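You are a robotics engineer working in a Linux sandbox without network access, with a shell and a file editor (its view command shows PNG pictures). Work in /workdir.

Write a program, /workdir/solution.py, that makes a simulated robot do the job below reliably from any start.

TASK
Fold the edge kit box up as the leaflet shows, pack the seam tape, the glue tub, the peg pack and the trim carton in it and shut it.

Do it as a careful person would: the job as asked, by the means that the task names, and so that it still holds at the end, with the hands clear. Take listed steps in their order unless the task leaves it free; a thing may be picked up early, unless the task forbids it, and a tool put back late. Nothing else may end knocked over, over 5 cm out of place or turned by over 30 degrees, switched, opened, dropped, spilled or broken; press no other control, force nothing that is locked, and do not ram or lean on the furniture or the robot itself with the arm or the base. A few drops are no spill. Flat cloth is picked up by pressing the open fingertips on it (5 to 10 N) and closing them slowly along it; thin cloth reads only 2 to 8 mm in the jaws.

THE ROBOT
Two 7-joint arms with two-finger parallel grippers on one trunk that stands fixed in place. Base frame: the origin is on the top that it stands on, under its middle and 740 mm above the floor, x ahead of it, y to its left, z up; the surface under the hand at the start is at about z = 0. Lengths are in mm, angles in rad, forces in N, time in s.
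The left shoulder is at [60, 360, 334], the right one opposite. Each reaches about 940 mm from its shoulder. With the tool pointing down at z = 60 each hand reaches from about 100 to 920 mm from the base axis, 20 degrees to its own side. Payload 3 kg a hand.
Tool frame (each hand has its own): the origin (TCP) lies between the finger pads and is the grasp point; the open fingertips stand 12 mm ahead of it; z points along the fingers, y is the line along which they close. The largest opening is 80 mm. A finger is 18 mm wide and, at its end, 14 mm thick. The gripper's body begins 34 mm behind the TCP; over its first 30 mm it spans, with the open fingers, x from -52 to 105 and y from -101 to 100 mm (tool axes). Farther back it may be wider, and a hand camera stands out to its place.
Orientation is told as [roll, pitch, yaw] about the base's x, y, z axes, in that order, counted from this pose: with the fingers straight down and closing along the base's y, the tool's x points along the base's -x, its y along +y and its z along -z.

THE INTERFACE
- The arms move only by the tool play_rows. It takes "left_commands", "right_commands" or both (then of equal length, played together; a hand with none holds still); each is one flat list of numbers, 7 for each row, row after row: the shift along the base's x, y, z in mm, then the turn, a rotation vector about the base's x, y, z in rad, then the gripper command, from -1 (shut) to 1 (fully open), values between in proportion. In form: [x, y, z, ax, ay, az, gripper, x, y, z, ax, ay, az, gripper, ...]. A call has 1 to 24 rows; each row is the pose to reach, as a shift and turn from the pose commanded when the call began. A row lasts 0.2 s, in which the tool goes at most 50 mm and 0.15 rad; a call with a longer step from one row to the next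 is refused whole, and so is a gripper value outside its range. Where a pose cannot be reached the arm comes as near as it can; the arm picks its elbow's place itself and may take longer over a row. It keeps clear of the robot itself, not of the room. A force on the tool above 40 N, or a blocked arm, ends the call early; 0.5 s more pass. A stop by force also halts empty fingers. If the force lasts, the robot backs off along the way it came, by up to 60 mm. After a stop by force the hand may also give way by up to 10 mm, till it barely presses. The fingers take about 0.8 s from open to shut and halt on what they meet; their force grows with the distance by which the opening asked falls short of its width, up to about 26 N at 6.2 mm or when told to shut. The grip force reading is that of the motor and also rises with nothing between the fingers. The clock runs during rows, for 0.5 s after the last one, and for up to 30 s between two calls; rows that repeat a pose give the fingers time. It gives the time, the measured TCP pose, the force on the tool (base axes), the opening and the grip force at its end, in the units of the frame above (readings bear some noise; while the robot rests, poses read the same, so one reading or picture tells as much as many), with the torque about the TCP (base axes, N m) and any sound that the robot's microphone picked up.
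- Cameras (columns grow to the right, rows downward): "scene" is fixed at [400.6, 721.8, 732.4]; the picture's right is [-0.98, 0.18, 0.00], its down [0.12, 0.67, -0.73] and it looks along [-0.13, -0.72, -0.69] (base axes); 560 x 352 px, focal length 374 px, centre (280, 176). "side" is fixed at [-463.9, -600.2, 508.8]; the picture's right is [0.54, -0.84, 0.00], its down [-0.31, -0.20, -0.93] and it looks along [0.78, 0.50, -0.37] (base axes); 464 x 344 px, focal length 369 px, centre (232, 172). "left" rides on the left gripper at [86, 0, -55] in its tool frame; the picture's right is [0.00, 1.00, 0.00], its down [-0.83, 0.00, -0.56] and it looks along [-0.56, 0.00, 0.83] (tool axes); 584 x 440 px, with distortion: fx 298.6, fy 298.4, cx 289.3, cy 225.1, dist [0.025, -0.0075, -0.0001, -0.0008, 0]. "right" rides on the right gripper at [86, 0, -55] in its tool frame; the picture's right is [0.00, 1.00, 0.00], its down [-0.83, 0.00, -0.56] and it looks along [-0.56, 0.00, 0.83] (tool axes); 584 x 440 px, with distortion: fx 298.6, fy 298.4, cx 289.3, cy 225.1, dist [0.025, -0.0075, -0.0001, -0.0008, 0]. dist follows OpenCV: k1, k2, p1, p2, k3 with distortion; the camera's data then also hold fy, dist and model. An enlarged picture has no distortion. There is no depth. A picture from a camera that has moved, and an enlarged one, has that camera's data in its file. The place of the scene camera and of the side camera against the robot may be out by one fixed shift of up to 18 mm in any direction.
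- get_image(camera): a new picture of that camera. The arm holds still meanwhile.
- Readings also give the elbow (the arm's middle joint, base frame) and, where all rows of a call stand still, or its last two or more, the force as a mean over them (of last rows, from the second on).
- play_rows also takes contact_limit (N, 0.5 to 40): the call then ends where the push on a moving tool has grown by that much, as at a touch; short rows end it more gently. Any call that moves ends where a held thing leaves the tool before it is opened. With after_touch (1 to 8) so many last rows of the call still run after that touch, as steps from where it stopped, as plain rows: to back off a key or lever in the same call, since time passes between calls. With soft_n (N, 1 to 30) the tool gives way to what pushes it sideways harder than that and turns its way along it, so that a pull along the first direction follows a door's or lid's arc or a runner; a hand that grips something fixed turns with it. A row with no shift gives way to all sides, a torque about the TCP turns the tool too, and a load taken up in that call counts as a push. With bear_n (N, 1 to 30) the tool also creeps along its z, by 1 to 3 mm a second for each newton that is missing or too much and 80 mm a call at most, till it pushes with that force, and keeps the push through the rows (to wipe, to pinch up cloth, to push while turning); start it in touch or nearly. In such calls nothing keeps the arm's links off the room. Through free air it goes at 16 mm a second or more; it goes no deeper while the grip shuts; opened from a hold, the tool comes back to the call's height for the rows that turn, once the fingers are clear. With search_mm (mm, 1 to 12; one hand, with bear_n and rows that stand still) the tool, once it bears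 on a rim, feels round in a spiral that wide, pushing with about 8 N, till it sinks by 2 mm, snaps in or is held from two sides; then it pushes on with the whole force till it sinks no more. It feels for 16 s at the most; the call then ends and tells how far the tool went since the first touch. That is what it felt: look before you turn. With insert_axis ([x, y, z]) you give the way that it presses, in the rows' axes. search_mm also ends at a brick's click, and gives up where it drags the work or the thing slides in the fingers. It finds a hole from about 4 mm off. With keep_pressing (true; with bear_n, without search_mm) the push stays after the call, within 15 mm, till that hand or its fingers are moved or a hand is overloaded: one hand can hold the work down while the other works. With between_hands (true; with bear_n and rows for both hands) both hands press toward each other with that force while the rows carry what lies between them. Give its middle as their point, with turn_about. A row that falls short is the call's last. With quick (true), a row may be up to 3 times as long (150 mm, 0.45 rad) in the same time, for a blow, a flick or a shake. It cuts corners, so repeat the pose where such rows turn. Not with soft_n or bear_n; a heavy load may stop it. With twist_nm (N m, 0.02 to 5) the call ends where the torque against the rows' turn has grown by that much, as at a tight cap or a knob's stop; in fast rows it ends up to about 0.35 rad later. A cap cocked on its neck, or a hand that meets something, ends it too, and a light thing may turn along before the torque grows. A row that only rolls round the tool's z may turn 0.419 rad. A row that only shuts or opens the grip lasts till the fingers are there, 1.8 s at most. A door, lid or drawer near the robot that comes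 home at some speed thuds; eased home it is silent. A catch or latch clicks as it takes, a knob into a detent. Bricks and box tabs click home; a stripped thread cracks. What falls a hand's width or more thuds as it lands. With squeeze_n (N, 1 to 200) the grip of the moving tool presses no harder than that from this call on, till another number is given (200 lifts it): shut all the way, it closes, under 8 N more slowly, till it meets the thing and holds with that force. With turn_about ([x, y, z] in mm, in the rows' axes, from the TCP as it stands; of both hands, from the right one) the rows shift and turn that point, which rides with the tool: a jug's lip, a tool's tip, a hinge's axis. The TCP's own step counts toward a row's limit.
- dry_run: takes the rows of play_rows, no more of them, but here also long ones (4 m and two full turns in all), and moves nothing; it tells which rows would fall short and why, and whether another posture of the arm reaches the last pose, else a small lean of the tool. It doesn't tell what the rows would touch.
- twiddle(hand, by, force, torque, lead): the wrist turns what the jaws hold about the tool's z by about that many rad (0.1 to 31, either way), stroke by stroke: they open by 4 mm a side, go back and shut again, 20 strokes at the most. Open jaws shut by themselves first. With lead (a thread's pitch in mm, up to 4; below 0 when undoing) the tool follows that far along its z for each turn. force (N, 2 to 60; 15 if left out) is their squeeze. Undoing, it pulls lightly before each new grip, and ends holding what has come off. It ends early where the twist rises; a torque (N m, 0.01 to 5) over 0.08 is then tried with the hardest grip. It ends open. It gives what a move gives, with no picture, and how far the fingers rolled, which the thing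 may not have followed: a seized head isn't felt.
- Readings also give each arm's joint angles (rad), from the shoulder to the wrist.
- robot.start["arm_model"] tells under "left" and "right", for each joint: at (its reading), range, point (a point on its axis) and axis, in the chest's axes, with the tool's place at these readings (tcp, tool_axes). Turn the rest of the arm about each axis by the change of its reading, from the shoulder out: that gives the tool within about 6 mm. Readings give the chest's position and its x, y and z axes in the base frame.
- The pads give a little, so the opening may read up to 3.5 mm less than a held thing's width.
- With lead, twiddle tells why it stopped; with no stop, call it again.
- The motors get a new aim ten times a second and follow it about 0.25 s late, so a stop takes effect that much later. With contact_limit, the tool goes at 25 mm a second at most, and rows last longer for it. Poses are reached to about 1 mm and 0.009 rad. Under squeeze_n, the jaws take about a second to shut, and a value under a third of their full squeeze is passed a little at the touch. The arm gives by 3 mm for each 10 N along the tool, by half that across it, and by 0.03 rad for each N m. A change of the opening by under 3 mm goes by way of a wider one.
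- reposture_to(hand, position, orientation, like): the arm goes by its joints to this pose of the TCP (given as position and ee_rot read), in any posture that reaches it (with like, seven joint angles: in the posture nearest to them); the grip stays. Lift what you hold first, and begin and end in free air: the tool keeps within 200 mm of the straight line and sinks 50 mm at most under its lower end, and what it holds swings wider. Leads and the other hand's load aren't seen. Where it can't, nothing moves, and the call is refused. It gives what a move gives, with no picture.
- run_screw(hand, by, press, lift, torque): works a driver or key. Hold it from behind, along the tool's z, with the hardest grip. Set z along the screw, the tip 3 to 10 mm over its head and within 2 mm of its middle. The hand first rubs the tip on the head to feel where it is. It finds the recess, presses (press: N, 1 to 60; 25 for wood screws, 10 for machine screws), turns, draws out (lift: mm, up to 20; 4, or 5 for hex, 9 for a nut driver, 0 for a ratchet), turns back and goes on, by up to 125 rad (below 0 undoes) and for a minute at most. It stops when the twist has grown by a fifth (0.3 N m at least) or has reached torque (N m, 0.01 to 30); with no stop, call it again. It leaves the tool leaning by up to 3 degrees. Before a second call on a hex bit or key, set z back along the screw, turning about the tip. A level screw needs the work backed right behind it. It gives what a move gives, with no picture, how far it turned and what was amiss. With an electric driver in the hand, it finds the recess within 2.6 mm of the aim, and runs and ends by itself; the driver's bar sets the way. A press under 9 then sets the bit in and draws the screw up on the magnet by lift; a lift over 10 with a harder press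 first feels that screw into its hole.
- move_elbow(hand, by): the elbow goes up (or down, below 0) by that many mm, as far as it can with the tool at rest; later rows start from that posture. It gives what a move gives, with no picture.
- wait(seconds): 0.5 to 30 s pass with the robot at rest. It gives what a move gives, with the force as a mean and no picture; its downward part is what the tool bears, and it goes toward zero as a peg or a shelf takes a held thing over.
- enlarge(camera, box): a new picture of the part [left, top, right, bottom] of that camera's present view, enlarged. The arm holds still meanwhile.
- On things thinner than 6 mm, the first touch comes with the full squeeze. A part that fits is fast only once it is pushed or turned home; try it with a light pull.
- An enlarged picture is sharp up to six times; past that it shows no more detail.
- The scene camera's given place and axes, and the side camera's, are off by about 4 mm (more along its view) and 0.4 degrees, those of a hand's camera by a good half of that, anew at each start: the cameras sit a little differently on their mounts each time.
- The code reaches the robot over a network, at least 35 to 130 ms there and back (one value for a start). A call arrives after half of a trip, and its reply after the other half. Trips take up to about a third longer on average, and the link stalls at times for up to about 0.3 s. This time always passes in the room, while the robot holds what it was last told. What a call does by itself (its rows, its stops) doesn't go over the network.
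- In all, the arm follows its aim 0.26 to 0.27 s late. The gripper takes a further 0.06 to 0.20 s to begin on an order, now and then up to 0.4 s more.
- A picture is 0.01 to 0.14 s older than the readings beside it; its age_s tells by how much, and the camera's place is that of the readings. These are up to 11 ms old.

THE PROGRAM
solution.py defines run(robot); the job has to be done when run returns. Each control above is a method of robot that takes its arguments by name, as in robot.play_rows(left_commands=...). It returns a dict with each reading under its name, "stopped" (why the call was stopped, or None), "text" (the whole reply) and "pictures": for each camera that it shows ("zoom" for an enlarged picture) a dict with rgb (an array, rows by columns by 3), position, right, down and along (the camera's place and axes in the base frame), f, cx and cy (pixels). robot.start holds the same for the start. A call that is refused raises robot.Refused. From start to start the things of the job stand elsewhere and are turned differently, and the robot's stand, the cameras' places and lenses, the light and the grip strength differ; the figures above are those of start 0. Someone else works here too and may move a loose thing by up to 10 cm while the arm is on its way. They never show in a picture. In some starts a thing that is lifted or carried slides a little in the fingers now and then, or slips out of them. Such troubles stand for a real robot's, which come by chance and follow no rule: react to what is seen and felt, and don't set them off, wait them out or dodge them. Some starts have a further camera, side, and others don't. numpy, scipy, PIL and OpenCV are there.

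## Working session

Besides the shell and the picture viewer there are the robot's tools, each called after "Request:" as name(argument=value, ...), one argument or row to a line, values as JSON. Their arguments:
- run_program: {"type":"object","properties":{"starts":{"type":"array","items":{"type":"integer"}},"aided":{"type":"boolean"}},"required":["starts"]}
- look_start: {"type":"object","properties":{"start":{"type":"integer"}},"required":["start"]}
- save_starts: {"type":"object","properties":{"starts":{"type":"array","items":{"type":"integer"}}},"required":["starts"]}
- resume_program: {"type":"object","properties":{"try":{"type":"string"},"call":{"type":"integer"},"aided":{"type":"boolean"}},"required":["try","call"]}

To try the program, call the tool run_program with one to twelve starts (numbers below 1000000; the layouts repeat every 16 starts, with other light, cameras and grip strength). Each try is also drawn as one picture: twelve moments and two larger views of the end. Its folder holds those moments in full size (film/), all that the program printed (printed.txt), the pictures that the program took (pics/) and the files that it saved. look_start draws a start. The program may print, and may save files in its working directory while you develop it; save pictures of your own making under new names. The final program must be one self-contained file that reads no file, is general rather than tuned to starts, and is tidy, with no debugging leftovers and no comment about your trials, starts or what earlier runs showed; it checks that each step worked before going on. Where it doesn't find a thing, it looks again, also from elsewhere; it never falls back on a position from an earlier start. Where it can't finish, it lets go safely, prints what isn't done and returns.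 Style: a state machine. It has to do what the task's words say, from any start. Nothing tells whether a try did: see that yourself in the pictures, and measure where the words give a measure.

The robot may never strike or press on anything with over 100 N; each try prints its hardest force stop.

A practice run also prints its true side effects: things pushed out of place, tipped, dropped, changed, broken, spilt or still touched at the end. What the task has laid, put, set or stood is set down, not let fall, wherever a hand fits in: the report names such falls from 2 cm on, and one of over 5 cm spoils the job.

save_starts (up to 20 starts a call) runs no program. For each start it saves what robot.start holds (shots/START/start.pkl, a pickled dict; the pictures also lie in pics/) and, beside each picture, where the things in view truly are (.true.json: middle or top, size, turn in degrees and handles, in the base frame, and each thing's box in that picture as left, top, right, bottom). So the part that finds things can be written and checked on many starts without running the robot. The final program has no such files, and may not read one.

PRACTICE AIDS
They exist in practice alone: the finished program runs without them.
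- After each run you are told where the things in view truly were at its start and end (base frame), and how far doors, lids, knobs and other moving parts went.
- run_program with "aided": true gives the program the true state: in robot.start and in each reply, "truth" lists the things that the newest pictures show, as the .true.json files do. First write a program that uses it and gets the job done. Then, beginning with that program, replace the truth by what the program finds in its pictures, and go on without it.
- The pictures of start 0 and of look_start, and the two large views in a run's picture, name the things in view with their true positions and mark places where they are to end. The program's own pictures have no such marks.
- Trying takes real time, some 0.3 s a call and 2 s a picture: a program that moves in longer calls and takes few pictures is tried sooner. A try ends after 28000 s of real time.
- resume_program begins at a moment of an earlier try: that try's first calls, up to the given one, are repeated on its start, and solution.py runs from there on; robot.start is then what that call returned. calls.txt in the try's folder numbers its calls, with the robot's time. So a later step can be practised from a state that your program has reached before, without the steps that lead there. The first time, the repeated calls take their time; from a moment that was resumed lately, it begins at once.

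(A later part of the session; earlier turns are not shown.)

```bash
cd /workdir && cat src/60_packing.py
```

```text
# ---------------------------------------------------------------- handling the items

WORK_AREA = ((40, 160), (100, -120), (183, -275), (360, -290), (392, -260), (445, -130), (440, 60), (390, 300))
PARKING = (350, -420, 0)
LANE = 365.0          # up to this x a hand may turn freely
GRIP_HEIGHT = 7.5     # of the fingertips over an item's foot
ITEM_SQUEEZE = 14
CARRY_HEIGHT = 32     # of an item's foot, which passes over the other items
OVER_THE_WALL = 62
GATE = (60, -165)     # where an item is lifted over the front wall, in the box frame
ACROSS = BASE.tool(90)
LEANS = (14, 22, 26, 30, 36, 42, 47, 52)
Held = namedtuple('Held', 'item size')


def in_lane(pose):
    return moved(pose, (min(0.0, LANE - pose.p[0]), 0, 0))


def hover(grip):
    """The pose from which the hand looks at an item."""
    return raised(backed_off(grip, 65), 45)


def descent(grip):
    """The pose from which the hand feels its way down to the grip."""
    return backed_off(raised(grip, 12), 16 / -grip.R[2, 2])


def in_work_area(item, place, margin):
    area = np.float32(WORK_AREA)
    return max(cv2.pointPolygonTest(area, (x, y), True) for x, y, _ in footprint(item, place)) > -margin


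def span(item, place, R):
    """The item's size along the line on which the fingers close."""
    return item.length if abs(R[:, 1] @ place.Q[:, 0]) > 0.7 else item.width


def item_grip(item, place, R, foot=0.0):
    """The pose in which the open fingers stand round the item. A hand that leans far has to grip higher."""
    height = GRIP_HEIGHT + 4 + np.interp(math.degrees(math.acos(min(1.0, -R[2, 2]))), (40, 52), (0, 4))
    return place.put((0, 0, foot + height), R, min(80, span(item, place, R) + 16), (0, 0, TIP - 4))


def carried(grip, origin, place):
    """The grip, moved along with its item from one place to another."""
    return Pose(place.point(origin.local(grip.p)), place.Q @ origin.Q.T @ grip.R, grip.opening)


def lifted(grip):
    """The item is drawn out the way that the hand came, where nothing overhangs it."""
    return kept_off('right', backed_off(grip, CARRY_HEIGHT / -grip.R[2, 2]), 5)


def haul(start, grip):
    """The way on which the held item is carried to over the place where that grip sets it down."""
    return route('right', start, raised(grip, CARRY_HEIGHT, 0))


class Packer:
    """The steps in which the right hand moves the items: out of the way at first, and into the box later."""

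    def __init__(self, arms, bench):
        self.arms, self.bench, self.held, self.packed = arms, bench, None, set()
        self.misses = 0     # how many grips in a row did not come about

    # -- planning

    def others(self, item):
        return TABLE.draw(*(footprint(other, place) for other, place in self.bench.places.items() if other != item))

    def fixtures(self):
        """The mask of the box and of all that is not seen to be bare table, with a margin for what overhangs."""
        return TABLE.grow(TABLE.draw(*plates(self.bench.box, self.bench.folds)) | 1 - cv2.medianBlur(self.bench.bare, 5), 20)

    def open_spots(self, item, taken):
        """The places, off the mask `taken`, with room round them for the item and the fingers."""
        room = np.ones(((item.width + 56) // 8 * 2 + 1, (item.length + 20) // 8 * 2 + 1), np.uint8)
        spots = TABLE.places()[cv2.dilate(taken | self.fixtures(), room) == 0]
        distance = np.linalg.norm(spots[:, :2] - SHOULDER['right'], axis=1)
        return spots[(distance > NEAREST_WRIST + 20) & (distance < 700) & (spots[:, 0] > 250) & (spots[:, 1] < -60)]

    def room(self, grip, space):
        """By how much the hand keeps off everything. `space` holds the distances from the low things on the table."""
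        tips = [(0, side * (grip.opening / 2 + 6), TIP) for side in (-1, 1)]
        points = grip.p + np.vstack([HAND_POINTS, tips]) @ grip.R.T
        return min(*map(self.bench.clearance, (grip, lifted(grip), hover(grip))),
                   *(TABLE.at(space, point) - 9 for point in points if point[2] < 30))

    def grips(self, item, place, leans=(0,)):
        """The grips that could take the item from that place, the best first. The wrist leans away from the camera."""
        space, options = TABLE.distances(self.others(item)), []
        holds = [(yaw, 0) for yaw in range(0, 360, 15 if item.round else 180)]
        if leans[0] and not item.round:
            holds += [(yaw, share * (item.length / 2 - 16)) for yaw in (0, 180) for share in (-1, -0.5, 0.5, 1)]
            holds += [(yaw, 0) for yaw in (90, 270) if item.length < 75]
        for (yaw, offset), lean in product(holds, leans):
            yaw += place.yaw
            grip = item_grip(item, place.child(offset, 0), BASE.tool(yaw, lean, yaw))
            x, y, _ = wrist_place('right', grip)
            reach = shoulder_room('right', grip, backed_off(grip, CARRY_HEIGHT), hover(grip))
            if abs(wrap(yaw - math.degrees(math.atan2(y, x)) - 45)) < 150 and reach > (-lean / 2 or 8):
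                gap = self.room(grip, space)
                effort = lean + span(item, place, grip.R) + 0.04 * abs(wrap(yaw - 90)) + abs(offset) / 3
                options += [(effort - 2 * min(gap, 10) - 2.5 * min(reach, 18 + 8 * self.misses), grip)] * int(gap > 0)
        return [grip for _, grip in sorted(options, key=lambda option: option[0])]

    def parking_spot(self, item):
        spots = self.open_spots(item, TABLE.draw(WORK_AREA) | self.others(item))
        space = TABLE.distances(self.others(item))
        for x, y, _ in spots[np.argsort(np.linalg.norm(spots - PARKING, axis=1))]:
            place = Frame(x, y, 90)
            if not in_work_area(item, place, 24) and self.room(item_grip(item, place, ACROSS), space) > 8:
                return place
        raise Trouble(f'there is no room for the {item.name}')

    def handy_spot(self, item, grip):
        """The nearest spot at which that grip can put the item without turning it, and the upright hand can take it."""
        origin, others = self.bench.places[item], self.others(item)
        spots, space = self.open_spots(item, TABLE.grow(others, 25)), TABLE.distances(others | 1 - self.bench.bare)
        for x, y, _ in spots[np.argsort(np.linalg.norm(spots - origin.o, axis=1))][:3000:2]:
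            place = Frame(x, y, origin.yaw)
            if self.room(carried(grip, origin, place), space) > 10 and self.grips(item, place):
                return place
        return None

    def is_parked(self, item):
        place = self.bench.places[item]
        return not in_work_area(item, place, 14) and bool(self.grips(item, place))

    def approach(self, grip):
        """The way to where the hand looks at the item before it takes it."""
        x = hover(grip).p[0]
        gate = moved(hover(grip), (np.clip(x, 240, LANE) - x, 0, 60))
        return route('right', self.arms.aim['right'], kept_off('right', gate, 15)) + [hover(grip)]

    def can_follow(self, grip, *path):
        """Whether the hand can go to the grip, lift the item and carry it along the path."""
        path = self.approach(grip) + [descent(grip), grip, lifted(grip), *path]
        return min(map(self.bench.clearance, self.arms.rows('right', path, 40, 15))) > 0 and self.arms.reaches('right', path)

    # -- taking and setting down

    def spot(self, view, item, foot=0.0):
        """Find the item in the picture, about where it is thought to be. Tells whether it is seen."""
        known = self.bench.places[item]
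        score, place = fit_item(view, item, known, foot)
        if score > 0.95:
            yaw = known.yaw if item.round else wrap(place.yaw, known.yaw, 180)
            self.bench.places[item] = Frame(*place.o[:2], yaw)
        return score > 0.95

    def look_at(self, item):
        if not self.spot(self.bench.view('right'), item):
            raise Trouble(f'the {item.name} is not where it was')
        return self.bench.places[item]

    def holds(self):
        return bool(self.held) and -6 < self.arms.width('right') - self.held.size < 3

    def check_held(self):
        if not self.holds():
            raise Trouble(f'the {self.held.item.name} is not between the fingers')

    def take(self, item, grip):
        """Grip the item and lift it, unless it is found to lie elsewhere by now. Gives the grip that holds it."""
        known = self.bench.places[item]
        self.misses += 1
        self.arms.move('right', *self.approach(grip))
        place = self.look_at(item)
        if np.linalg.norm(place.o - known.o) > 15 or abs(place.yaw - known.yaw) > 15:
            self.withdraw()
            return None
        grip = carried(grip, known, place)
        self.grasp(item, grip)
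        self.misses = 0
        self.convey(lifted(grip), step=10)
        return grip

    def grasp(self, item, grip):
        arms = self.arms
        arms.move('right', descent(grip))
        if arms.feel('right', grip, 4, step=4) and arms.pose('right').p[2] > grip.p[2] + 3:
            raise Trouble(f'a finger came down on something beside the {item.name}')
        arms.stay('right', 2, 0, squeeze_n=ITEM_SQUEEZE)
        self.held = Held(item, span(item, self.bench.places[item], grip.R))
        self.check_held()

    def convey(self, *path, step=25):
        self.arms.move('right', *[raised(pose, 0, 0) for pose in path], step=step, carrying=True)
        self.check_held()

    def lower(self, grip):
        """Lower the held item till it bears on something. Tells whether that was about at the pose `grip`.

        An item that hangs aslant touches early, and a firmer push sets it right.
        """
        if not all(self.arms.feel('right', raised(grip, 8, 0), force, step) for force, step in ((3, 5), (8, 2))):
            self.arms.move('right', raised(grip, -6, 0), contact_limit=2, step=1.5)
        return self.arms.pose('right').p[2] - grip.p[2] < 14

    def release(self, play):
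        self.arms.stay('right', 3, min(80, self.held.size + play))
        self.held = None

    def withdraw(self):
        self.arms.move('right', kept_off('right', raised(in_lane(self.arms.aim['right']), 70), 10))

    def set_down(self, place, grip, *path):
        """Carry the held item along the path and put it at that place, if the table turns out to be free there."""
        item = self.held.item
        self.convey(*path, raised(grip, CARRY_HEIGHT))
        if not self.lower(grip):
            self.convey(raised(grip, CARRY_HEIGHT), step=10)
            self.bench.bare &= 1 - TABLE.draw(footprint(item, place))
            return
        self.release(16)
        self.bench.places[item] = place
        self.arms.move('right', raised(grip, 30), hover(grip), step=20)
        self.look_at(item)
        self.withdraw()

    def put_aside(self):
        """Set down whatever the hand still holds, where it is."""
        if self.holds():
            self.arms.sync('right')
            self.lower(raised(self.arms.aim['right'], GRIP_HEIGHT + CARD - self.arms.tip('right')[2]))
            self.release(8)
        self.held = None

    # -- clearing the table

    def park(self):
        """Put the held item at a free spot outside the work area."""
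        while self.held:
            place = self.parking_spot(self.held.item)
            start, grip = in_lane(self.arms.aim['right']), item_grip(self.held.item, place, ACROSS)
            self.set_down(place, grip, start, *haul(start, in_lane(grip)))

    def fetch(self, item, grip, place):
        """Carry the item, without turning it, to that handier place, or to another if that one is not free."""
        grip, origin = self.take(item, grip), self.bench.places[item]
        while self.held:
            if not place:
                raise Trouble(f'there is no room for the {item.name}')
            place = Frame(*place.o[:2], origin.yaw)
            goal = carried(grip, origin, place)
            self.set_down(place, goal, *haul(self.arms.aim['right'], goal))
            place = self.held and self.handy_spot(item, grip)
        self.arms.home(['right'])

    def get_at(self, items):
        """Take up one of the items or, if the upright hand can take none, fetch one with the hand leaning."""
        places = self.bench.places
        self.arms.travel(left=ASIDE['left'])
        for item in items:
            for grip in self.grips(item, places[item])[:8]:
                if self.can_follow(grip):
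                    return self.take(item, grip)
        for item in sorted(items, key=lambda item: -places[item].o[0]):
            for grip in filter(self.can_follow, self.grips(item, places[item], LEANS)[:60]):
                place = self.handy_spot(item, grip)
                if place and self.can_follow(grip, *haul(lifted(grip), carried(grip, places[item], place))):
                    return self.fetch(item, grip, place)
        raise Trouble('the hand does not get at the ' + ' or the '.join(item.name for item in items))

    def clear_table(self):
        for _ in range(4 * len(ITEMS)):
            in_the_way = [item for item in ITEMS if not self.is_parked(item)]
            if not in_the_way:
                return self.bench.look()
            self.get_at(in_the_way)
            self.park()
        raise Trouble('the table is not clear')

    # -- packing

    def carry_in(self, item):
        """Take the item from the table, see how it sits in the fingers and lift it over the front wall."""
        arms, box = self.arms, self.bench.box
        for _ in range(3):
            if not self.held:
                self.get_at([item])
        if not self.held:
            raise Trouble(f'the {item.name} does not come within reach')
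        start, gate = arms.aim['right'], box.child(*GATE, 90)
        before = item_grip(item, gate, box.tool(90), CARRY_HEIGHT)
        out = in_lane(moved(start, (0, min(0.0, before.p[1] - start.p[1]), 0)))
        self.convey(out, *route('right', out, before))
        crept = held_offset(self.bench.view('right'), item, gate, CARRY_HEIGHT)
        self.convey(raised(before, OVER_THE_WALL - CARRY_HEIGHT), step=20)
        self.stow(item, crept if abs(crept) > 3 else 0)

    def stow(self, item, crept=0):
        """Set the held item down at its berth. It has crept that far along the box's y in the fingers."""
        arms, box = self.arms, self.bench.box
        goal = item_grip(item, box.child(item.berth[0], item.berth[1] - crept, 90), box.tool(90), CARD)
        self.bench.places[item] = box.child(*item.berth, 90)
        self.convey(raised(goal, OVER_THE_WALL - CARD), step=20)
        if not self.lower(goal):
            before = item_grip(item, box.child(*GATE, 90), box.tool(90), OVER_THE_WALL)
            self.convey(raised(goal, OVER_THE_WALL - CARD), before, step=15)
            self.park()
            raise Trouble(f'the {item.name} came down on something')
        self.release(8)
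        arms.move('right', raised(goal, 32, arms.aim['right'].opening), step=8)

    def look_in(self, item):
        """Find the item in the box, and with it those that are packed already."""
        self.arms.rise(100, ['right'])
        for station in ((0, 0, 170), (35, -30, 150), (10, 30, 195)):
            self.arms.travel(right=self.bench.box.put(station, self.bench.box.tool(90), 80))
            view = self.bench.view('right')
            if self.spot(view, item, CARD):
                for other in self.packed:
                    self.spot(view, other, CARD)
                return
        raise Trouble(f'the {item.name} is not seen in the box')

    def is_at_berth(self, item, distance, angle):
        box, place = self.bench.box, self.bench.places[item]
        turned = not item.round and abs(wrap(place.yaw - box.yaw - 90, 0, 180)) > angle
        return np.abs(box.local(place.o)[:2] - item.berth).max() < distance and not turned

    def grip_in_box(self, item):
        """A grip on the item where it lies in the box, if the fingers have room for one."""
        box, place, space = self.bench.box, self.bench.places[item], TABLE.distances(self.others(item))
        yaws = (90, 75, 105, 60, 120, 45, 135, 30, 150, 15, 0) if item.round else [wrap(place.yaw - box.yaw, 80, 180)]
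        for yaw in yaws:
            grip = item_grip(item, place, box.tool(yaw), CARD)._replace(opening=item.width + 10)
            knuckles = [(x, s * (grip.opening / 2 + KNUCKLE), 0) for x in (-FINGER_HALF, FINGER_HALF) for s in (-1, 1)]
            x, y, _ = box.local(grip.p + knuckles @ grip.R.T).T
            if np.abs(x).max() < 84 and np.abs(y).max() < 73 and self.room(grip, space) > 0:
                return grip
        return None

    def drag(self, item):
        """Draw the item off the walls, toward its berth, with the fingertips on its top."""
        arms, box, place = self.arms, self.bench.box, self.bench.places[item]
        here = box.local(place.o)
        way = (*item.berth, 0) - here
        out = -here / max(1.0, np.linalg.norm(here)) * (item.width + item.hole) / 4 * item.round
        along_front = 73 - abs(here[1]) < 84 - abs(here[0])
        top = box.put(here + out - (CARD + item.height) * DOWN, box.tool(90 if along_front else 0), 0)
        arms.travel(right=raised(top, 50))
        if not arms.feel('right', raised(top, -6), 2, step=3):
            raise Trouble(f'the fingers missed the {item.name}')
        arms.bear('right', 4, 3)
        way *= min(1.0, 28 / np.linalg.norm(way))
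        arms.shift('right', box.Q @ way, step=3, bear_n=4, insert_axis=DOWN.tolist())
        self.bench.places[item] = Frame(*box.point(here + way)[:2], place.yaw)

    def stow_again(self, item):
        """Take up an item that lies amiss in the box and set it down anew, or else make room for the fingers."""
        grip = self.grip_in_box(item)
        if grip:
            self.arms.travel(right=raised(grip, 70))
            self.grasp(item, grip)
            self.convey(raised(grip, OVER_THE_WALL - CARD), step=10)
            self.stow(item)
        else:
            self.drag(item)
        self.look_in(item)

    def slide(self, item):
        """Push the item along the floor with the shut fingers, which have no room to set it down by a wall."""
        def pusher(x, z):
            return box.put((x - way * (item.width / 2 + FINGER_THICK), y, z), box.tool(90), 0)

        arms, box, way = self.arms, self.bench.box, math.copysign(1, item.slide)
        start, y, _ = box.local(self.bench.places[item].o) - (8 * way, 0, 0)
        arms.shut('right')
        arms.move('right', pusher(start, 100), pusher(start, 42), step=20)
        if arms.feel('right', pusher(start, 11), 3, step=5):
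            raise Trouble(f'a finger came down on the {item.name}')
        arms.feel('right', pusher(item.berth[0] + item.slide, 11), 4, step=4)
        arms.shift('right', -3 * way * box.Q[:, 0], step=3)
        self.bench.places[item] = box.child(item.berth[0] + item.slide, y, 90)
        self.look_in(item)

    def pack(self, item):
        """An item that is in the box beforehand may have fallen there, so it is set down anew."""
        fallen = self.bench.is_boxed(item)
        if not fallen:
            self.carry_in(item)
        self.look_in(item)
        for attempt in range(4):
            if fallen and attempt == 0 or not self.is_at_berth(item, 4.5 + attempt, 8):
                self.stow_again(item)
        if item.slide and self.is_at_berth(item, 12, 12):
            self.slide(item)
        x, y, _ = self.bench.box.local(footprint(item, self.bench.places[item])).T
        if np.abs(x).max() > 81 or y.min() < -68 or y.max() > 80:
            raise Trouble(f'the {item.name} is in the way of the lid')
        self.packed.add(item)
        self.bench.look()
```

```bash
cd /workdir && cat src/50_folding.py
```

```text
# ---------------------------------------------------------------- folding

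# The places of the box at which both hands reach what a step needs.
SIDE_AT = {'left': Frame(292, -25, 3), 'right': Frame(264, -48, 0)}
HALFWAY_AT = Frame(278, -150, 12)
EAR_AT = Frame(267, -52, 12)
FRONT_AT = Frame(273, -18, 27)
BACK_AT = Frame(278, -195, -6)
WING_AT = Frame(325, -100, 33)
PACK_AT = Frame(316, -60, -10)

SPRING_BACK = 0.58   # a crease comes to rest at this share of the angle that it was held at
EAR_SPLAY = -16.0    # creasing a side wall leaves its ears at this angle
LID_PUSH = 3.5       # the packed box slides this far while its lid is pushed over
SLOTS = (0, -75.2, 0)

# The stages of rolling the front wall: its angle, that of the wall top, and the hand's yaw and lean.
ROLL = ((21, 12, 90, 8), (22, 16, 90, 16), (26, 30, 90, 16), (31, 45, 90, 16), (36, 54, 90, 16), (38, 62, 125, 10),
        (54, 70, 125, 8), (68, 72, 125, 4), (80, 68, 125, 0), (78, 70, 155, -8), (76, 72, 180, -18))

# The stages of closing it, with the hand astride: y and z of the inner pad's tip, the opening and the lean.
PUSH_UPRIGHT = ((-58, 67, 80, 33), (-56, 68, 62, 36), (-55, 69, 50, 38), (-50, 71, 50, 38), (-45.3, 72.5, 50, 38))
PRESS_IN = ((-46, 64, 46, 31), (-47, 54, 41, 22), (-48, 45, 38, 10), (-50, 36, 35, 5), (-54, 24, 32, 0))


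class Rake:
    """Two open fingers side by side that lift a flat panel by its edge and fold it.

    In its frame the hinge runs along y and x points to the panel's edge. Finger 1 leads, on the side `lead`.
    """

    def __init__(self, frame, length, opening, lead, yaw=180):
        self.frame, self.length, self.opening, self.lead = frame, length, opening, lead
        self.upright = turn_z(yaw) @ TOOL_DOWN
        self.half = opening / 2 + FINGER_THICK

    def corner(self, finger):
        return self.upright.T @ (-FINGER_HALF, finger * self.lead * self.half, -TIP)

    def pose(self, finger, p, yaw=0.0, roll=0.0, lean=0.0):
        R = turn_z(yaw * self.lead) @ turn((1, 0, 0), roll * self.lead) @ turn((0, 1, 0), lean) @ self.upright
        return self.frame.put(p, self.frame.Q @ R, self.opening, self.corner(finger))

    def where(self, finger, pose):
        return self.frame.local(pose.p + pose.R @ self.corner(finger))

    def against(self, angle, offset, most_lean):
        """The pose that holds the panel at that angle; the hinge lies `offset` farther out than was seen."""
        lean = np.interp(angle, (60, 138), (0, most_lean))
        overlap = np.interp(angle, (45, 85), (5, 10))
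        edge = self.length * heading(angle) + CARD / 2 * heading(angle - 90)
        x, z = edge - overlap * heading(max(angle, 90 + lean) if angle > 90 + lean else 90 - lean)
        return self.pose(0, (x + offset, 0, z + CARD / 2), lean=lean)


def slot_grip(box, height, opening=None):
    return box.put(np.add(SLOTS, (0, 0, height)), box.tool(90, 35, 90), opening, FAR_EDGE)


def astride_front(box, y, z, opening, lean=0.0):
    """The right hand astride the front wall, with the tip of its inner pad at that y and z."""
    return box.put((54.5, y, z), box.tool(180, lean, -85), opening, (0, -opening / 2, TIP))


def lid_point(wall, lid, along, flap=0.0, out=0.0):
    """y and z of a point on the outside of the lid, or of the flap if it lies `out` from the flap's hinge."""
    last = wall + lid + (flap if out else 0)
    return ((81.5, CARD / 2) + 49 * heading(wall) + along * heading(wall + lid) + out * heading(last)
            + CARD / 2 * heading(last - 90))


def on_top(box, y, z):
    return box.put((-15, y, z), box.tool(-90, 28, 90), 40)


def from_behind(box, x, place, lean, opening):
    """The left hand behind the lid with its fingers side by side and their front edge at that y and z."""
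    return box.put((x, *place), box.tool(-90, lean, 90), opening, FAR_EDGE)


class Folder:
    """The steps that fold and shut the box."""

    def __init__(self, arms, bench):
        self.arms, self.bench = arms, bench

    # -- holding and carrying

    def hold_down(self, hand, x, y, R):
        box = self.bench.box
        self.arms.move(hand, box.put((x, y, 30), R, 0), box.put((x, y, 15), R))
        if not self.arms.move(hand, box.put((x, y, -5), R), contact_limit=3, step=2):
            raise Trouble('the holding hand finds nothing to press on')
        self.arms.bear(hand, 25, 4, keep_pressing=True)

    def side_grip(self, box, hand, side, lean, height=24.0, opening=0.0):
        y = -45 if hand == 'right' else 25
        return box.put((86.5 * SIDE[side], y, height), box.tool(90 * SIDE[hand], lean, -90 * SIDE[hand]), opening)

    def check_pinch(self, hand, what):
        if not 0.8 < self.arms.width(hand) < 5:
            raise Trouble(f'the {what} is not between the fingers')

    def hold_side(self, hand, side, lean):
        box, slant = self.bench.box, 25 * cos(self.bench.angle(side + ' side'))
        grip = self.side_grip(box, hand, side, lean)
        astride = moved(grip, box.Q[:, 0] * SIDE[side] * slant, 36)
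        self.arms.travel(**{hand: raised(astride, 60)})
        self.arms.move(hand, astride, step=15)
        self.arms.move(hand, *[grip] * 5, squeeze_n=FULL_SQUEEZE)
        self.check_pinch(hand, side + ' side')

    def carry(self, hand, side, lean, goal):
        self.arms.move(hand, self.side_grip(goal, hand, side, lean, 24.5), step=11, spin=2.3, carrying=True)
        self.check_pinch(hand, side + ' side')
        self.bench.box = goal

    def let_go(self, hand):
        self.arms.stay(hand, 3, 32)

    def carry_blank(self, hand, goal):
        """Carry the flat blank with a fingertip's edge in each of its two slots."""
        arms, box = self.arms, self.bench.box
        arms.travel(**{hand: slot_grip(box, 110, 80), OTHER[hand]: ASIDE[OTHER[hand]]})
        self.bench.glance()
        box = self.bench.box
        arms.settle(hand, slot_grip(box, 8), step=25)
        arms.move(hand, slot_grip(box, -3), contact_limit=3, step=1)
        arms.bear(hand, 4, 3)
        arms.stay(hand, 4, 0, squeeze_n=15)
        if not 52 < arms.width(hand) < 62:
            raise Trouble('the fingers missed the slots')
        slots = box.point(SLOTS) * (0, 2 / 3, 0) + goal.point(SLOTS) * (1, 1 / 3, 0)
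        straightened = Frame(*slots[:2], goal.yaw).child(0, -SLOTS[1])
        arms.move(hand, slot_grip(box, 3), step=2)
        arms.move(hand, slot_grip(straightened, 3), slot_grip(goal, 3), step=10, spin=2.3, carrying=True)
        arms.move(hand, slot_grip(goal, 1), step=2)
        arms.stay(hand, 3, 80)
        self.bench.box = goal
        self.bench.look()

    def bring(self, goal):
        """See to it that the box stands at the goal."""
        def is_within(distance, angle):
            return np.linalg.norm(bench.box.o - goal.o) < distance and abs(bench.box.yaw - goal.yaw) < angle

        bench = self.bench
        if is_within(9, 2.5):
            return bench.box
        if bench.angle('left side') < 60:
            if shoulder_room('right', slot_grip(bench.box, 110)) < -15:
                self.carry_blank('left', HALFWAY_AT)
            self.carry_blank('right', goal)
        else:
            if bench.angle('back wall') < 10:
                hand, side, leans = 'left', 'left', (15, 15)
                self.arms.travel(right=ASIDE['right'])
            elif bench.clearance(self.side_grip(bench.box, 'right', 'right', 18)) > 1:
                hand, side, leans = 'right', 'right', (18, 18)
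            else:
                hand, side, leans = 'right', 'left', (20, 2)
            self.hold_side(hand, side, leans[0])
            self.carry(hand, side, leans[1], goal)
            self.let_go(hand)
            bench.look()
        if not is_within(15, 4):
            raise Trouble('the box did not come along')
        return bench.box

    # -- creasing a flat panel

    def lift_edge(self, hand, rake, lifts):
        """Bear against the panel's cut edge and take it up by friction, one finger after the other.

        `lifts` lists the angle, force and pace of each stage. Gives how much farther out the edge lay than was seen.
        """
        arms, out, length, y = self.arms, rake.frame.Q[:, 0], rake.length, rake.lead * rake.half
        rise = max(4.5, length / 14)
        yaw, roll = math.degrees(2.7 / rake.half), math.degrees(0.51 * rise / rake.half) - 0.5
        inward = (-out).tolist()
        arms.move(hand, rake.pose(1, (length + 6, y, 30), yaw), rake.pose(1, (length + 6, y, 7), yaw))
        arms.settle(hand, rake.pose(1, (length + 4, y, 1), yaw, -0.5), step=1.5)
        if not arms.shift(hand, -11 * out, step=0.8, contact_limit=2.5):
            raise Trouble('the finger finds no edge')
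        arms.stay(hand, 5, bear_n=8, insert_axis=inward)
        spot = rake.where(1, arms.pose(hand)) + (0, 0, rise)
        arms.move(hand, rake.pose(1, spot, yaw, roll), rake.pose(1, spot, 0, roll),
                  step=1, spin=48 / rake.half, bear_n=8, insert_axis=inward)
        spot = rake.where(-1, arms.pose(hand))
        arms.move(hand, rake.pose(-1, spot, -yaw, roll), step=1, spin=54 / rake.half, bear_n=8, insert_axis=inward)
        angle = math.degrees(rise / length)
        for goal, force, pace in lifts:
            arc = [length * (heading(a) - heading(angle)) for a in np.linspace(angle, goal, 5)[1:]]
            arms.move(hand, *[moved(arms.aim[hand], x * out - z * DOWN) for x, z in arc],
                      step=pace, bear_n=force, insert_axis=inward)
            angle = goal
            if force > 6.5 and arms.force(hand) @ out < 1.2:
                raise Trouble('the edge slipped off the finger')
        return rake.where(-1, arms.pose(hand))[0] - length * cos(angle - 2) - CARD / 2 * sin(angle)

    def crease(self, name, hand, rake, holder, top, lean, lifts=((14, 13, 1.2), (35, 13, 1.8))):
        """Fold a panel over to the angle `top` and let it spring back, while the other hand holds the box down."""
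        arms, bench = self.arms, self.bench
        x, y, R = holder
        arms.travel(**{OTHER[hand]: bench.box.put((x, y, 85), R, 0), hand: rake.pose(0, (rake.length + 10, 0, 70))})
        self.hold_down(OTHER[hand], x, y, R)
        bench.hoped[name] = SPRING_BACK * top
        if bench.angle(name) < 10:
            start, offset = 45, self.lift_edge(hand, rake, lifts)
        else:
            start, offset = bench.angle(name), 0.0
            arms.move(hand, rake.against(start, 12, lean), step=10)
        arms.move(hand, *[rake.against(a, offset, lean) for a in np.linspace(start, top, 20)], step=5)
        arms.wait(5.5)
        arms.move(hand, *[rake.against(a, offset, lean) for a in np.linspace(top, 0.44 * top, 6)], step=8)
        bench.look()

    def fold_side(self, side):
        box, s = self.bring(SIDE_AT[side]), SIDE[side]
        rake = Rake(box.child(86.5 * s, -12, 90 - 90 * s), 49, 54, -s, yaw=0)
        holder = (-50 * s, 35, box.tool(0, 11, 125) if s > 0 else box.tool(-158, 19, 52))
        self.bench.hoped = {f'{side} {end} ear': EAR_SPLAY for end in ('front', 'back')}
        self.crease(side + ' side', 'right', rake, holder, 150, 22, ((14, 11, 1.3), (35, 12, 2)))
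        self.bench.expect(side + ' side', 76, 100)

    def fold_flap(self):
        """Left well short of square, the flap will spring against the front wall and keep the lid down."""
        box = self.bring(BACK_AT)
        self.crease('flap', 'left', Rake(box.child(0, 283.4, 90), 40, 80, 1), (3, 165, box.tool(93, 14, -118)), 95, 20)
        self.bench.expect('flap', 40, 75)
        self.bench.settled.add('flap')

    def fold_wing(self, side):
        box, s = self.bring(BACK_AT if side == 'left' else WING_AT), SIDE[side]
        rake = Rake(box.child(81.5 * s, 220, 90 - 90 * s), 40, 44, s)
        holder = (-45 * s, 164, box.tool(45, 10, -125) if s > 0 else box.tool(160, 7, 180))
        self.crease(side + ' wing', 'left', rake, holder, 156, 20 if s > 0 else 14)
        self.bench.expect(side + ' wing', 82, 102)
        self.bench.settled.add(side + ' wing')

    # -- the ears

    def turn_ear(self, hand, side, top):
        """Sweep the ear at that hand's end of the side wall round to the angle `top` and let it spring back."""
        arms, box, sx, sy = self.arms, self.bench.box, SIDE[side], -SIDE[hand]

        def pose(angle, gap=0.0):
            along, normal = np.array([-sx * sin(angle), sy * cos(angle)]), np.array([sx * cos(angle), sy * sin(angle)])
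            radius = np.interp(angle, (0, 60, 90), (40, 44, 48)) if angle <= 90 else np.interp(angle, (90, 130), (35.7, 40))
            x, y = (86.5 * sx, 78.5 * sy) + radius * along + (CARD / 2 + gap) * normal
            R = box.tool(-90 * sy, np.interp(angle, (0, 100), (0, 20)), 90 * sy)
            R = turn((0, 1, 0), np.interp(angle, (0, 70), (8, 0)) * (sx < 0)) @ R
            return box.put((x, y, 30), R, 45, (-FINGER_HALF, sx * sy * (22.5 + FINGER_THICK * (angle > 90)), TIP))

        arms.travel(**{hand: raised(pose(EAR_SPLAY, 12), 55)})
        arms.move(hand, pose(EAR_SPLAY, 12), step=20)
        self.bench.hoped[f'{side} {"back" if sy > 0 else "front"} ear'] = SPRING_BACK * top
        arms.move(hand, *[pose(a) for a in np.linspace(EAR_SPLAY, top, 33)], step=6)
        arms.wait(4)
        arms.move(hand, *[pose(a) for a in np.linspace(top, 0.44 * top, 8)], step=10)
        arms.rise(100, [hand])

    def fold_front_ear(self, side):
        self.hold_side('left', side, 15)
        self.carry('left', side, 15, EAR_AT if side == 'right' else FRONT_AT)
        self.bench.glance()
        self.turn_ear('right', side, 140)
        self.let_go('left')
        self.bench.look()
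        self.bench.expect(side + ' front ear', 60, 100)

    def fold_back_ears(self):
        self.hold_side('right', 'right', 15)
        self.carry('right', 'right', 15, BACK_AT)
        self.bench.glance()
        for side in HANDS:
            self.turn_ear('left', side, 156)
        self.let_go('right')
        self.bench.look()
        for side in HANDS:
            self.bench.expect(side + ' back ear', 60, 100)

    # -- the front wall

    def roll_front(self, box):
        """Raise the front wall over the ears with one finger and roll the inner wall over into the box.

        The wall top's crease is bent first, while the ears are not yet in its way. The finger drags the wall up
        by friction, which it loses when it twists, so the hand turns only before and after that.
        """
        def bending(wall, top, yaw, lean, gap=0.0):
            last = wall + top + 10
            y, z = ((-81.5 - gap, CARD / 2) + 49 * heading(180 - wall) + 6.9 * heading(180 - wall - top)
                    + 49.8 * heading(180 - last) + CARD / 2 * heading(270 - last)
                    - np.interp(last, (45, 130), (4, 7)) * heading(180 - max(last, 90 + lean)))
            return box.put((46, y, z), box.tool(yaw, lean, 60 + yaw / 3), 80, (-FINGER_HALF, -40 - FINGER_THICK, TIP))

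        arms, bench, holder = self.arms, self.bench, box.tool(-180, 15, 90)
        wall, top = bench.angle('front wall'), bench.angle('wall top') + bench.angle('inner wall') - 10
        rake = Rake(box.child(-6.3, -81.5, -90), 105.5, 80, -1)
        start = rake.pose(0, (113, 0, 70)) if wall < 15 else raised(bending(wall, top, 125, 8, 25), 20)
        arms.travel(left=box.put((-35, 52, 75), holder, 0), right=start)
        self.hold_down('left', -35, 52, holder)
        if wall < 15:
            gap, stages = 2.5 + self.lift_edge('right', rake, ((8, 7, 1.5), (19, 6, 2.2), (30, 4.5, 2.5))), ROLL
        else:
            gap, stages = 0.0, [(wall, top, 125, 8), *ROLL[-4:]]
            arms.move('right', bending(wall, top, 125, 8, 15), step=10)
        arms.move('right', *[bending(*stage, gap) for stage in stages], step=4.5, spin=5)
        for stages in (PUSH_UPRIGHT, PRESS_IN):
            arms.move('right', *[astride_front(box, *stage) for stage in stages], step=2, spin=3)
        arms.sync('left')
        arms.move('left', *[moved(arms.aim['left'], box.Q @ by) for by in ((0, 3, 20), (-15, 40, 22))], step=15)
        arms.move('right', astride_front(box, -59, 22, 27), astride_front(box, -59, 9.5, 27), step=2.5)

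    def lock_front(self, box):
        """Pinch the inner wall against the outer one and press its tabs home into the slots."""
        arms = self.arms
        arms.shut('right')
        for _ in range(10):
            if arms.width('right') > 9.8:
                arms.wait(1.5)
        if not 6 < arms.width('right') < 11:
            raise Trouble('the inner wall does not close up to the front wall')
        for squeeze in (12, 8, 6, 6, 6):
            arms.bear('right', 29, 12, squeeze_n=squeeze)
            if arms.tip('right')[2] < 7.2:
                break
        y = box.local(arms.tip('right'))[1] + 2
        arms.stay('right', 4, 28)
        arms.rise(80, ['right'])
        arms.shut('right')
        arms.move('right', *[box.put((30, y, z), box.tool(180)) for z in (68, 60)], step=10)
        arms.move('right', box.put((30, y, 45), box.tool(180)), contact_limit=3, step=2)
        for force in (10, 20, 28):
            arms.bear('right', force, 6)
        if not 50 < arms.tip('right')[2] < 53:
            raise Trouble('the tabs are not in their slots')
        arms.move('right', *[box.put((30, y - back, z), box.tool(180)) for back, z in ((0, 65), (60, 85))], step=20)
        arms.home(['right'])

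    def fold_front(self):
        box = self.bring(FRONT_AT)
        self.bench.hoped = dict(TRAY)
        if sum(map(self.bench.angle, ('front wall', 'wall top', 'inner wall'))) < 170:
            self.roll_front(box)
        else:
            self.arms.travel(left=ASIDE['left'], right=astride_front(box, -52, 75, 56))
            self.arms.move('right', *[astride_front(box, *stage) for stage in ((-52, 44, 56), (-52, 36, 44), (-54, 24, 36),
                                                                               (-59, 22, 27), (-59, 9.5, 27))], step=2.5)
        self.lock_front(box)
        self.bench.folds.update(TRAY)
        self.bench.settled |= set(TRAY)
        self.bench.look()

    # -- the back wall and the lid

    def lift_lid(self):
        """Take the lid up off the table by its right wing, so that a finger gets behind it."""
        def grip(wall, lid, tilt, opening=0.0, off=0.0):
            y, z = lid_point(wall, lid, 120) + (33.5 + off) * heading(wall + lid + 90)
            return box.put((81.5, y, z), box.tool(-90, tilt, -90), opening, (0, 0, 0))

        arms, box = self.arms, self.bring(WING_AT)
        self.hold_side('right', 'left', 23)
        arms.travel(left=grip(0, 0, 9, 32, 55))
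        arms.move('left', grip(0, 0, 9, 32), step=20)
        arms.stay('left', 5, 0, squeeze_n=14)
        self.check_pinch('left', 'wing')
        self.bench.hoped = {'back wall': 23.0, 'lid': 0.0}
        arms.move('left', *[grip(*stage) for stage in ((1, 6, 11), (4, 14, 14), (14, 20, 19))], step=6)
        arms.move('left', *[grip(*stage) for stage in ((28, 20, 22), (42, 20, 26), (54, 20, 30))], step=8)
        arms.wait(3)
        arms.move('left', *[grip(*stage) for stage in ((44, 16, 25), (32, 12, 18), (24, 8, 14))], step=8)
        self.let_go('left')
        arms.move('left', grip(24, 8, 14, 32, 60), step=20)
        self.let_go('right')
        self.bench.look()
        self.bench.expect('back wall', 12, 60)

    def raise_lid(self):
        """Push the lid from behind till the back wall stands upright. Gives the way by which the left hand came."""
        def at_rim(wall, lid):
            return from_behind(box, np.interp(wall + lid, (30, 66), (-38, -10)),
                               lid_point(wall, lid, 153) - 16 * heading(70), 20, 60)

        def on_back(wall, lid, along, lean):
            return from_behind(box, -10, lid_point(wall, lid, along), lean, 60)

        box, wall, lid = self.bench.box, self.bench.angle('back wall'), self.bench.angle('lid')
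        self.hold_side('right', 'right', 27)
        way = [at_rim(*stage) for stage in ((wall, lid), (31, 7), (40, 15), (48, 18)) if wall + lid <= sum(stage) < 70]
        way += [on_back(*stage) for stage in ((60, 20, 136, 22), (70, 22, 128, 22), (85, 22, 115, 22), (90, 25, 105, 24))
                if sum(stage[:2]) > min(110, wall + lid - 15)]
        way.insert(0, moved(way[0], 25 * box.Q[:, 1]))
        self.arms.travel(left=moved(way[0], box.Q @ (0, 10, 90)))
        self.arms.move('left', way[0], step=25)
        self.arms.move('left', *way[1:], step=11)
        return way

    def raise_back_wall(self):
        self.bring(PACK_AT)
        way = self.raise_lid()
        self.bench.hoped = {'back wall': 40.0, 'lid': 10.0}
        self.arms.wait(3)
        self.arms.move('left', *way[-2::-1], step=14)
        self.arms.rise(220, ['left'])
        self.let_go('right')
        self.bench.look()
        self.bench.expect('back wall', 18, 95)

    def tuck_flap(self):
        """Swing the lid over and steer its flap in behind the front wall. Gives the place of the box."""
        def at_front(place):
            return box.put((35, *place), box.tool(90, 33, -68), 0, FAR_EDGE)

        def on_flap(lid, flap):
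            return at_front(lid_point(90, lid, 153, flap, 24))

        def on_lid(lid):
            return from_behind(box, -15, lid_point(90, lid, 94), 24, 50)

        def at_back(*place):
            return from_behind(box, -10, place, 22, 40)

        arms, bench, box = self.arms, self.bench, self.bring(PACK_AT)
        self.raise_lid()
        arms.move('left', on_lid(37), step=8)
        self.let_go('right')
        arms.move('right', box.put((86.5, -70, 72), box.tool(90, 28, -90)), at_front((-125, 110)), step=20)
        arms.move('left', on_lid(48), on_lid(58), on_lid(66), step=7)
        box, flap = box.child(0, -LID_PUSH), bench.angle('flap')
        arms.move('right', moved(on_flap(67, flap + 4), box.Q @ (0, -8, 14)), step=20)
        arms.move('right', on_flap(67, flap + 4), step=4)
        arms.move('left', moved(arms.aim['left'], box.Q @ (0, 10, 20)), at_back(95, 90), at_back(92, 36), step=20)
        arms.move('left', at_back(83.5, 36), step=4)
        bench.hoped = {'back wall': 88.0, 'lid': 92.0, 'flap': 87.0}
        stages = ((69, 68), (70, 80), (70, 92), (70, 105), (74, 104), (77, 101))
        arms.move('right', *[on_flap(*stage) for stage in stages], step=2.5)
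        arms.bear('right', 10, 4, keep_pressing=True)
        arms.move('left', at_back(100, 36), at_back(100, 100), on_top(box, 18, 96), step=20)
        arms.move('left', on_top(box, 12, 72), on_top(box, 11, 66), step=3)
        arms.sync('right')
        arms.move('right', *[moved(arms.aim['right'], box.Q @ by) for by in ((0, -3, 6), (0, -50, 40))], step=6)
        return box

    def shut_lid(self):
        """The flap has to spring against the front wall before the lid goes down, or it lands on what is packed."""
        arms, bench, box = self.arms, self.bench, self.bench.box
        if bench.angle('back wall') + bench.angle('lid') < 165:
            box = self.tuck_flap()
        else:
            arms.travel(left=on_top(box, 11, 100))
        arms.settle('left', on_top(box, 11, 66), step=10)
        arms.move('left', on_top(box, 9, 55), step=2)
        arms.wait(3)
        blocked = arms.force('left')[2] > 6
        arms.shift('left', -15 * DOWN, step=2)
        bench.look()
        if blocked or bench.angle('back wall') + bench.angle('lid') < 177:
            raise Trouble('the lid does not stay shut')
```

```bash
cd /workdir && cat V.sh G.sh; W=190 ./V.sh 078 222 'shut the lid' | head -70
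```

```text
#!/bin/bash
# ./V.sh RUN START 'from' 'to' : compact log
sed -n "/$3/,/${4:-=== END}/p" runs/$1_start$2/log.txt | grep -v "look:2\|hold_down:2\|lift_edge:\(8\|9\|12\|14\|17\)<\|dry \[\]" | sed -e 's/ F([-0-1]\{1,2\}\.[0-9],[-0-1]\{1,2\}\.[0-9],[-0-1]\{1,2\}\.[0-9])//g' -e 's/<[a-z_]*:[0-9]*//' -e 's/ t[0-9]* / /' -e 's/\.[0-9]\([,)]\)/\1/g' -e 's/ pic .*//' -e 's/ [LR]BE=90\/[0-9]*//g' | cut -c1-${W:-170}
#!/bin/bash
# ./G.sh run start [before] [after] [which] : context around troubles
grep -n -m ${5:-9} -B${3:-8} -A${4:-1} '^\*\*\*\|REFUSED' runs/$1_start$2/log.txt | sed -e 's/^[0-9]*[-:]//' -e 's/ F([-0-1]\{1,2\}\.[0-9],[-0-1]\{1,2\}\.[0-9],[-0-1]\{1,2\}\.[0-9])//g' | cut -c1-${W:-250}
=== shut the lid | call 546 real 1510
547 hold_side:4   R(87,-44,84) w38.4 |  (316,-60,-9)
548 hold_side:5   R(87,-44,24) w40.6 |  (316,-60,-9)
549 hold_side:6   R(86,-44,24) w2.5 |  (316,-61,-8)
550 raise_lid:15   L(-34,289,185) w59.9 ql(0.33,-0.58,-0.02,3.03,0.54,0.71,-1.84) |  (316,-61,-9)
551 raise_lid:16   L(-34,278,95) w59.9 |  (316,-61,-9)
552 raise_lid:17   L(-8,58,153) w59.9 | LID=17 (316,-61,-8)
553 raise_lid:17   L(-8,48,143) w59.9 | LID=23 (316,-61,-8)
554 tuck_flap:16   L(-14,35,124) w50.6 | LID=35 BW=90 (316,-61,-8)
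555 let_go:1   R(86,-43,24) w31.7 |  (316,-61,-8)
556 tuck_flap:18   R(33,-130,105) w0.1 |  (316,-62,-8)
557 tuck_flap:19   L(-14,9,88) w50.5 | LID=63 (315,-65,-9)
558 tuck_flap:21   R(35,-92,105) w0.1 |  (315,-65,-9)
559 tuck_flap:22   R(35,-85,92) w0.1 | LID=66 FL=74 BW=89 (315,-65,-9)
560 tuck_flap:23   L(-9,100,33) w41.6 |  (315,-65,-9)
561 tuck_flap:24   L(-10,92,34) w41.0 |  (315,-65,-9)
562 tuck_flap:27   L(-6,93,34) F(0,2,-0) w43.5 R(35,-75,58) F(0,-1,3) w0.1 | BW=87 FL=100 LID=78 (313,-65,-8)
563 tuck_flap:28   L(-5,95,34) w40.7 R(33,-75,58) F(-1,-1,8) w3.3 | BW=86 FL=98 (314,-66,-7) STOP stopped in row 3 (right hand): the force on the tool passed its limit at 40 N (the readings 
*** TROUBLE in shut the lid: stopped in row 3 (right hand): the force on the tool passed its limit at 40 N (the readings are from after the stop); the commanded pose is now the measured one
564 let_go:9   R(23,-75,59) F(-1,-0,5) w22.5 | LID=77 (319,-68,-4)
565 let_go:14   L(-4,108,73) w39.8 R(23,-75,59) F(-1,-0,7) w22.5 |  (319,-68,-4)
566 let_go:14   R(28,-100,95) w22.8 | LID=51 BW=66 (318,-59,-3)
567 let_go:15   L(0,98,109) w39.8 R(28,-100,108) w22.8 | LID=49 FL=61 BW=59 (318,-59,-2)
568 let_go:15   L(-20,228,248) w79.7 R(-1,-111,247) w79.8 | LID=44 (318,-59,-3)
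569 let_go:15 reposture_to  L(-20,228,247) w79.7 |  (318,-59,-3)
  FIT ok 0.1s (318,-58,-2) n208 0.87 err(0,0,0) BW=50/59 LID=46/44
=== shut the lid | call 571 real 1623
572 hold_side:4   R(86,-43,84) w36.5 |  (318,-59,-3)
573 hold_side:5   R(86,-43,23) w36.5 | BW=50 (318,-59,-2)
574 hold_side:6   R(86,-43,23) w2.7 |  (318,-59,-2)
575 carry:1   R(86,-43,24) w2.5 |  (314,-61,-10)
576 let_go:1   R(86,-44,25) w31.7 |  (315,-60,-9)
  FIT ok 0.1s (316,-60,-9) n213 0.87 err(0,0,0) BW=49/50 LID=46/44
581 hold_side:4   R(88,-44,85) w36.1 |  (315,-60,-9)
582 hold_side:5   R(88,-46,25) w36.1 |  (315,-60,-9)
583 hold_side:6   R(86,-45,25) w2.3 |  (317,-61,-9)
584 raise_lid:15   L(-9,139,262) w61.7 |  (316,-61,-9)
585 raise_lid:16   L(-9,130,173) w61.7 |  (316,-61,-9)
586 raise_lid:17   L(-10,48,143) w60.1 | LID=58 (316,-61,-8)
587 tuck_flap:16   L(-9,43,137) w54.6 | LW=89 RW=88 RBE=97 (315,-63,-8) STOP stopped in row 5 (left hand): the force on the tool passed its limit at 40 N (the readings are from after the sto
*** TROUBLE in shut the lid: stopped in row 5 (left hand): the force on the tool passed its limit at 40 N (the readings are from after the stop); the commanded pose is now the measured one
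588 let_go:9   R(86,-44,25) w22.5 | BW=69 (315,-63,-8)
589 let_go:14   L(-9,55,175) w49.9 | LID=52 RBE=91 (315,-63,-8)
590 let_go:14   R(87,-58,63) w22.5 |  (315,-63,-8)
591 let_go:15   R(87,-57,109) w22.5 | BW=62 (315,-63,-8)
592 let_go:15   L(-38,229,246) w79.7 R(10,-105,248) w79.9 | LID=44 (315,-63,-8)
  FIT ok 0.1s (316,-63,-8) n220 0.85 err(1,0,0) BW=50/62 LID=46/44
=== shut the lid | call 594 real 1702
595 hold_side:4   R(87,-43,83) w35.5 |  (315,-63,-8)
596 hold_side:5   R(87,-44,23) w35.5 | BW=50 (315,-63,-8)
597 hold_side:6   R(86,-44,23) w2.2 |  (315,-64,-8)
598 raise_lid:15   L(-9,139,261) w60.1 R(86,-44,23) w2.6 |  (315,-64,-7)
599 raise_lid:16   L(-7,130,172) w60.1 |  (315,-64,-7)
600 raise_lid:17   L(-9,48,142) w60.1 | LID=58 (315,-64,-7)
601 tuck_flap:16   L(-11,42,135) F(-0,2,3) w54.3 | RBE=94 (315,-66,-7) STOP stopped in row 5 (left hand): the force on the tool passed its limit at 41 N (the readings are from after the stop
*** TROUBLE in shut the lid: stopped in row 5 (left hand): the force on the tool passed its limit at 41 N (the readings are from after the stop); the commanded pose is now the measured one
602 let_go:9   R(87,-43,23) w22.8 |  (314,-66,-7)
603 let_go:14   L(-10,54,174) w49.5 | LID=52 RBE=91 (314,-66,-7)
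604 let_go:14   R(87,-57,62) w22.8 |  (314,-66,-7)
605 let_go:15   R(87,-58,108) w22.8 | BW=62 (314,-66,-7)
606 let_go:15   L(-34,234,247) w79.8 R(9,-102,247) w79.8 | LID=44 (314,-66,-7)
607 let_go:15 reposture_to  L(-35,234,247) w79.8 |  (314,-66,-7)
  FIT ok 0.1s (315,-66,-7) n213 0.84 err(0,0,0) BW=49/62 LID=46/44
=== shut the lid | call 609 real 1759
610 hold_side:4   R(87,-44,84) w36.3 |  (314,-66,-7)
611 hold_side:5   R(86,-43,24) w36.3 | BW=50 (314,-66,-7)
612 hold_side:6   R(86,-44,24) w2.8 |  (314,-66,-7)
613 carry:1   R(87,-44,25) w2.8 |  (314,-60,-9)
614 let_go:1   R(86,-44,26) w31.7 |  (314,-60,-9)
  FIT ok 0.1s (315,-60,-9) n208 0.82 err(0,0,0) BW=49/50 LID=46/44
```

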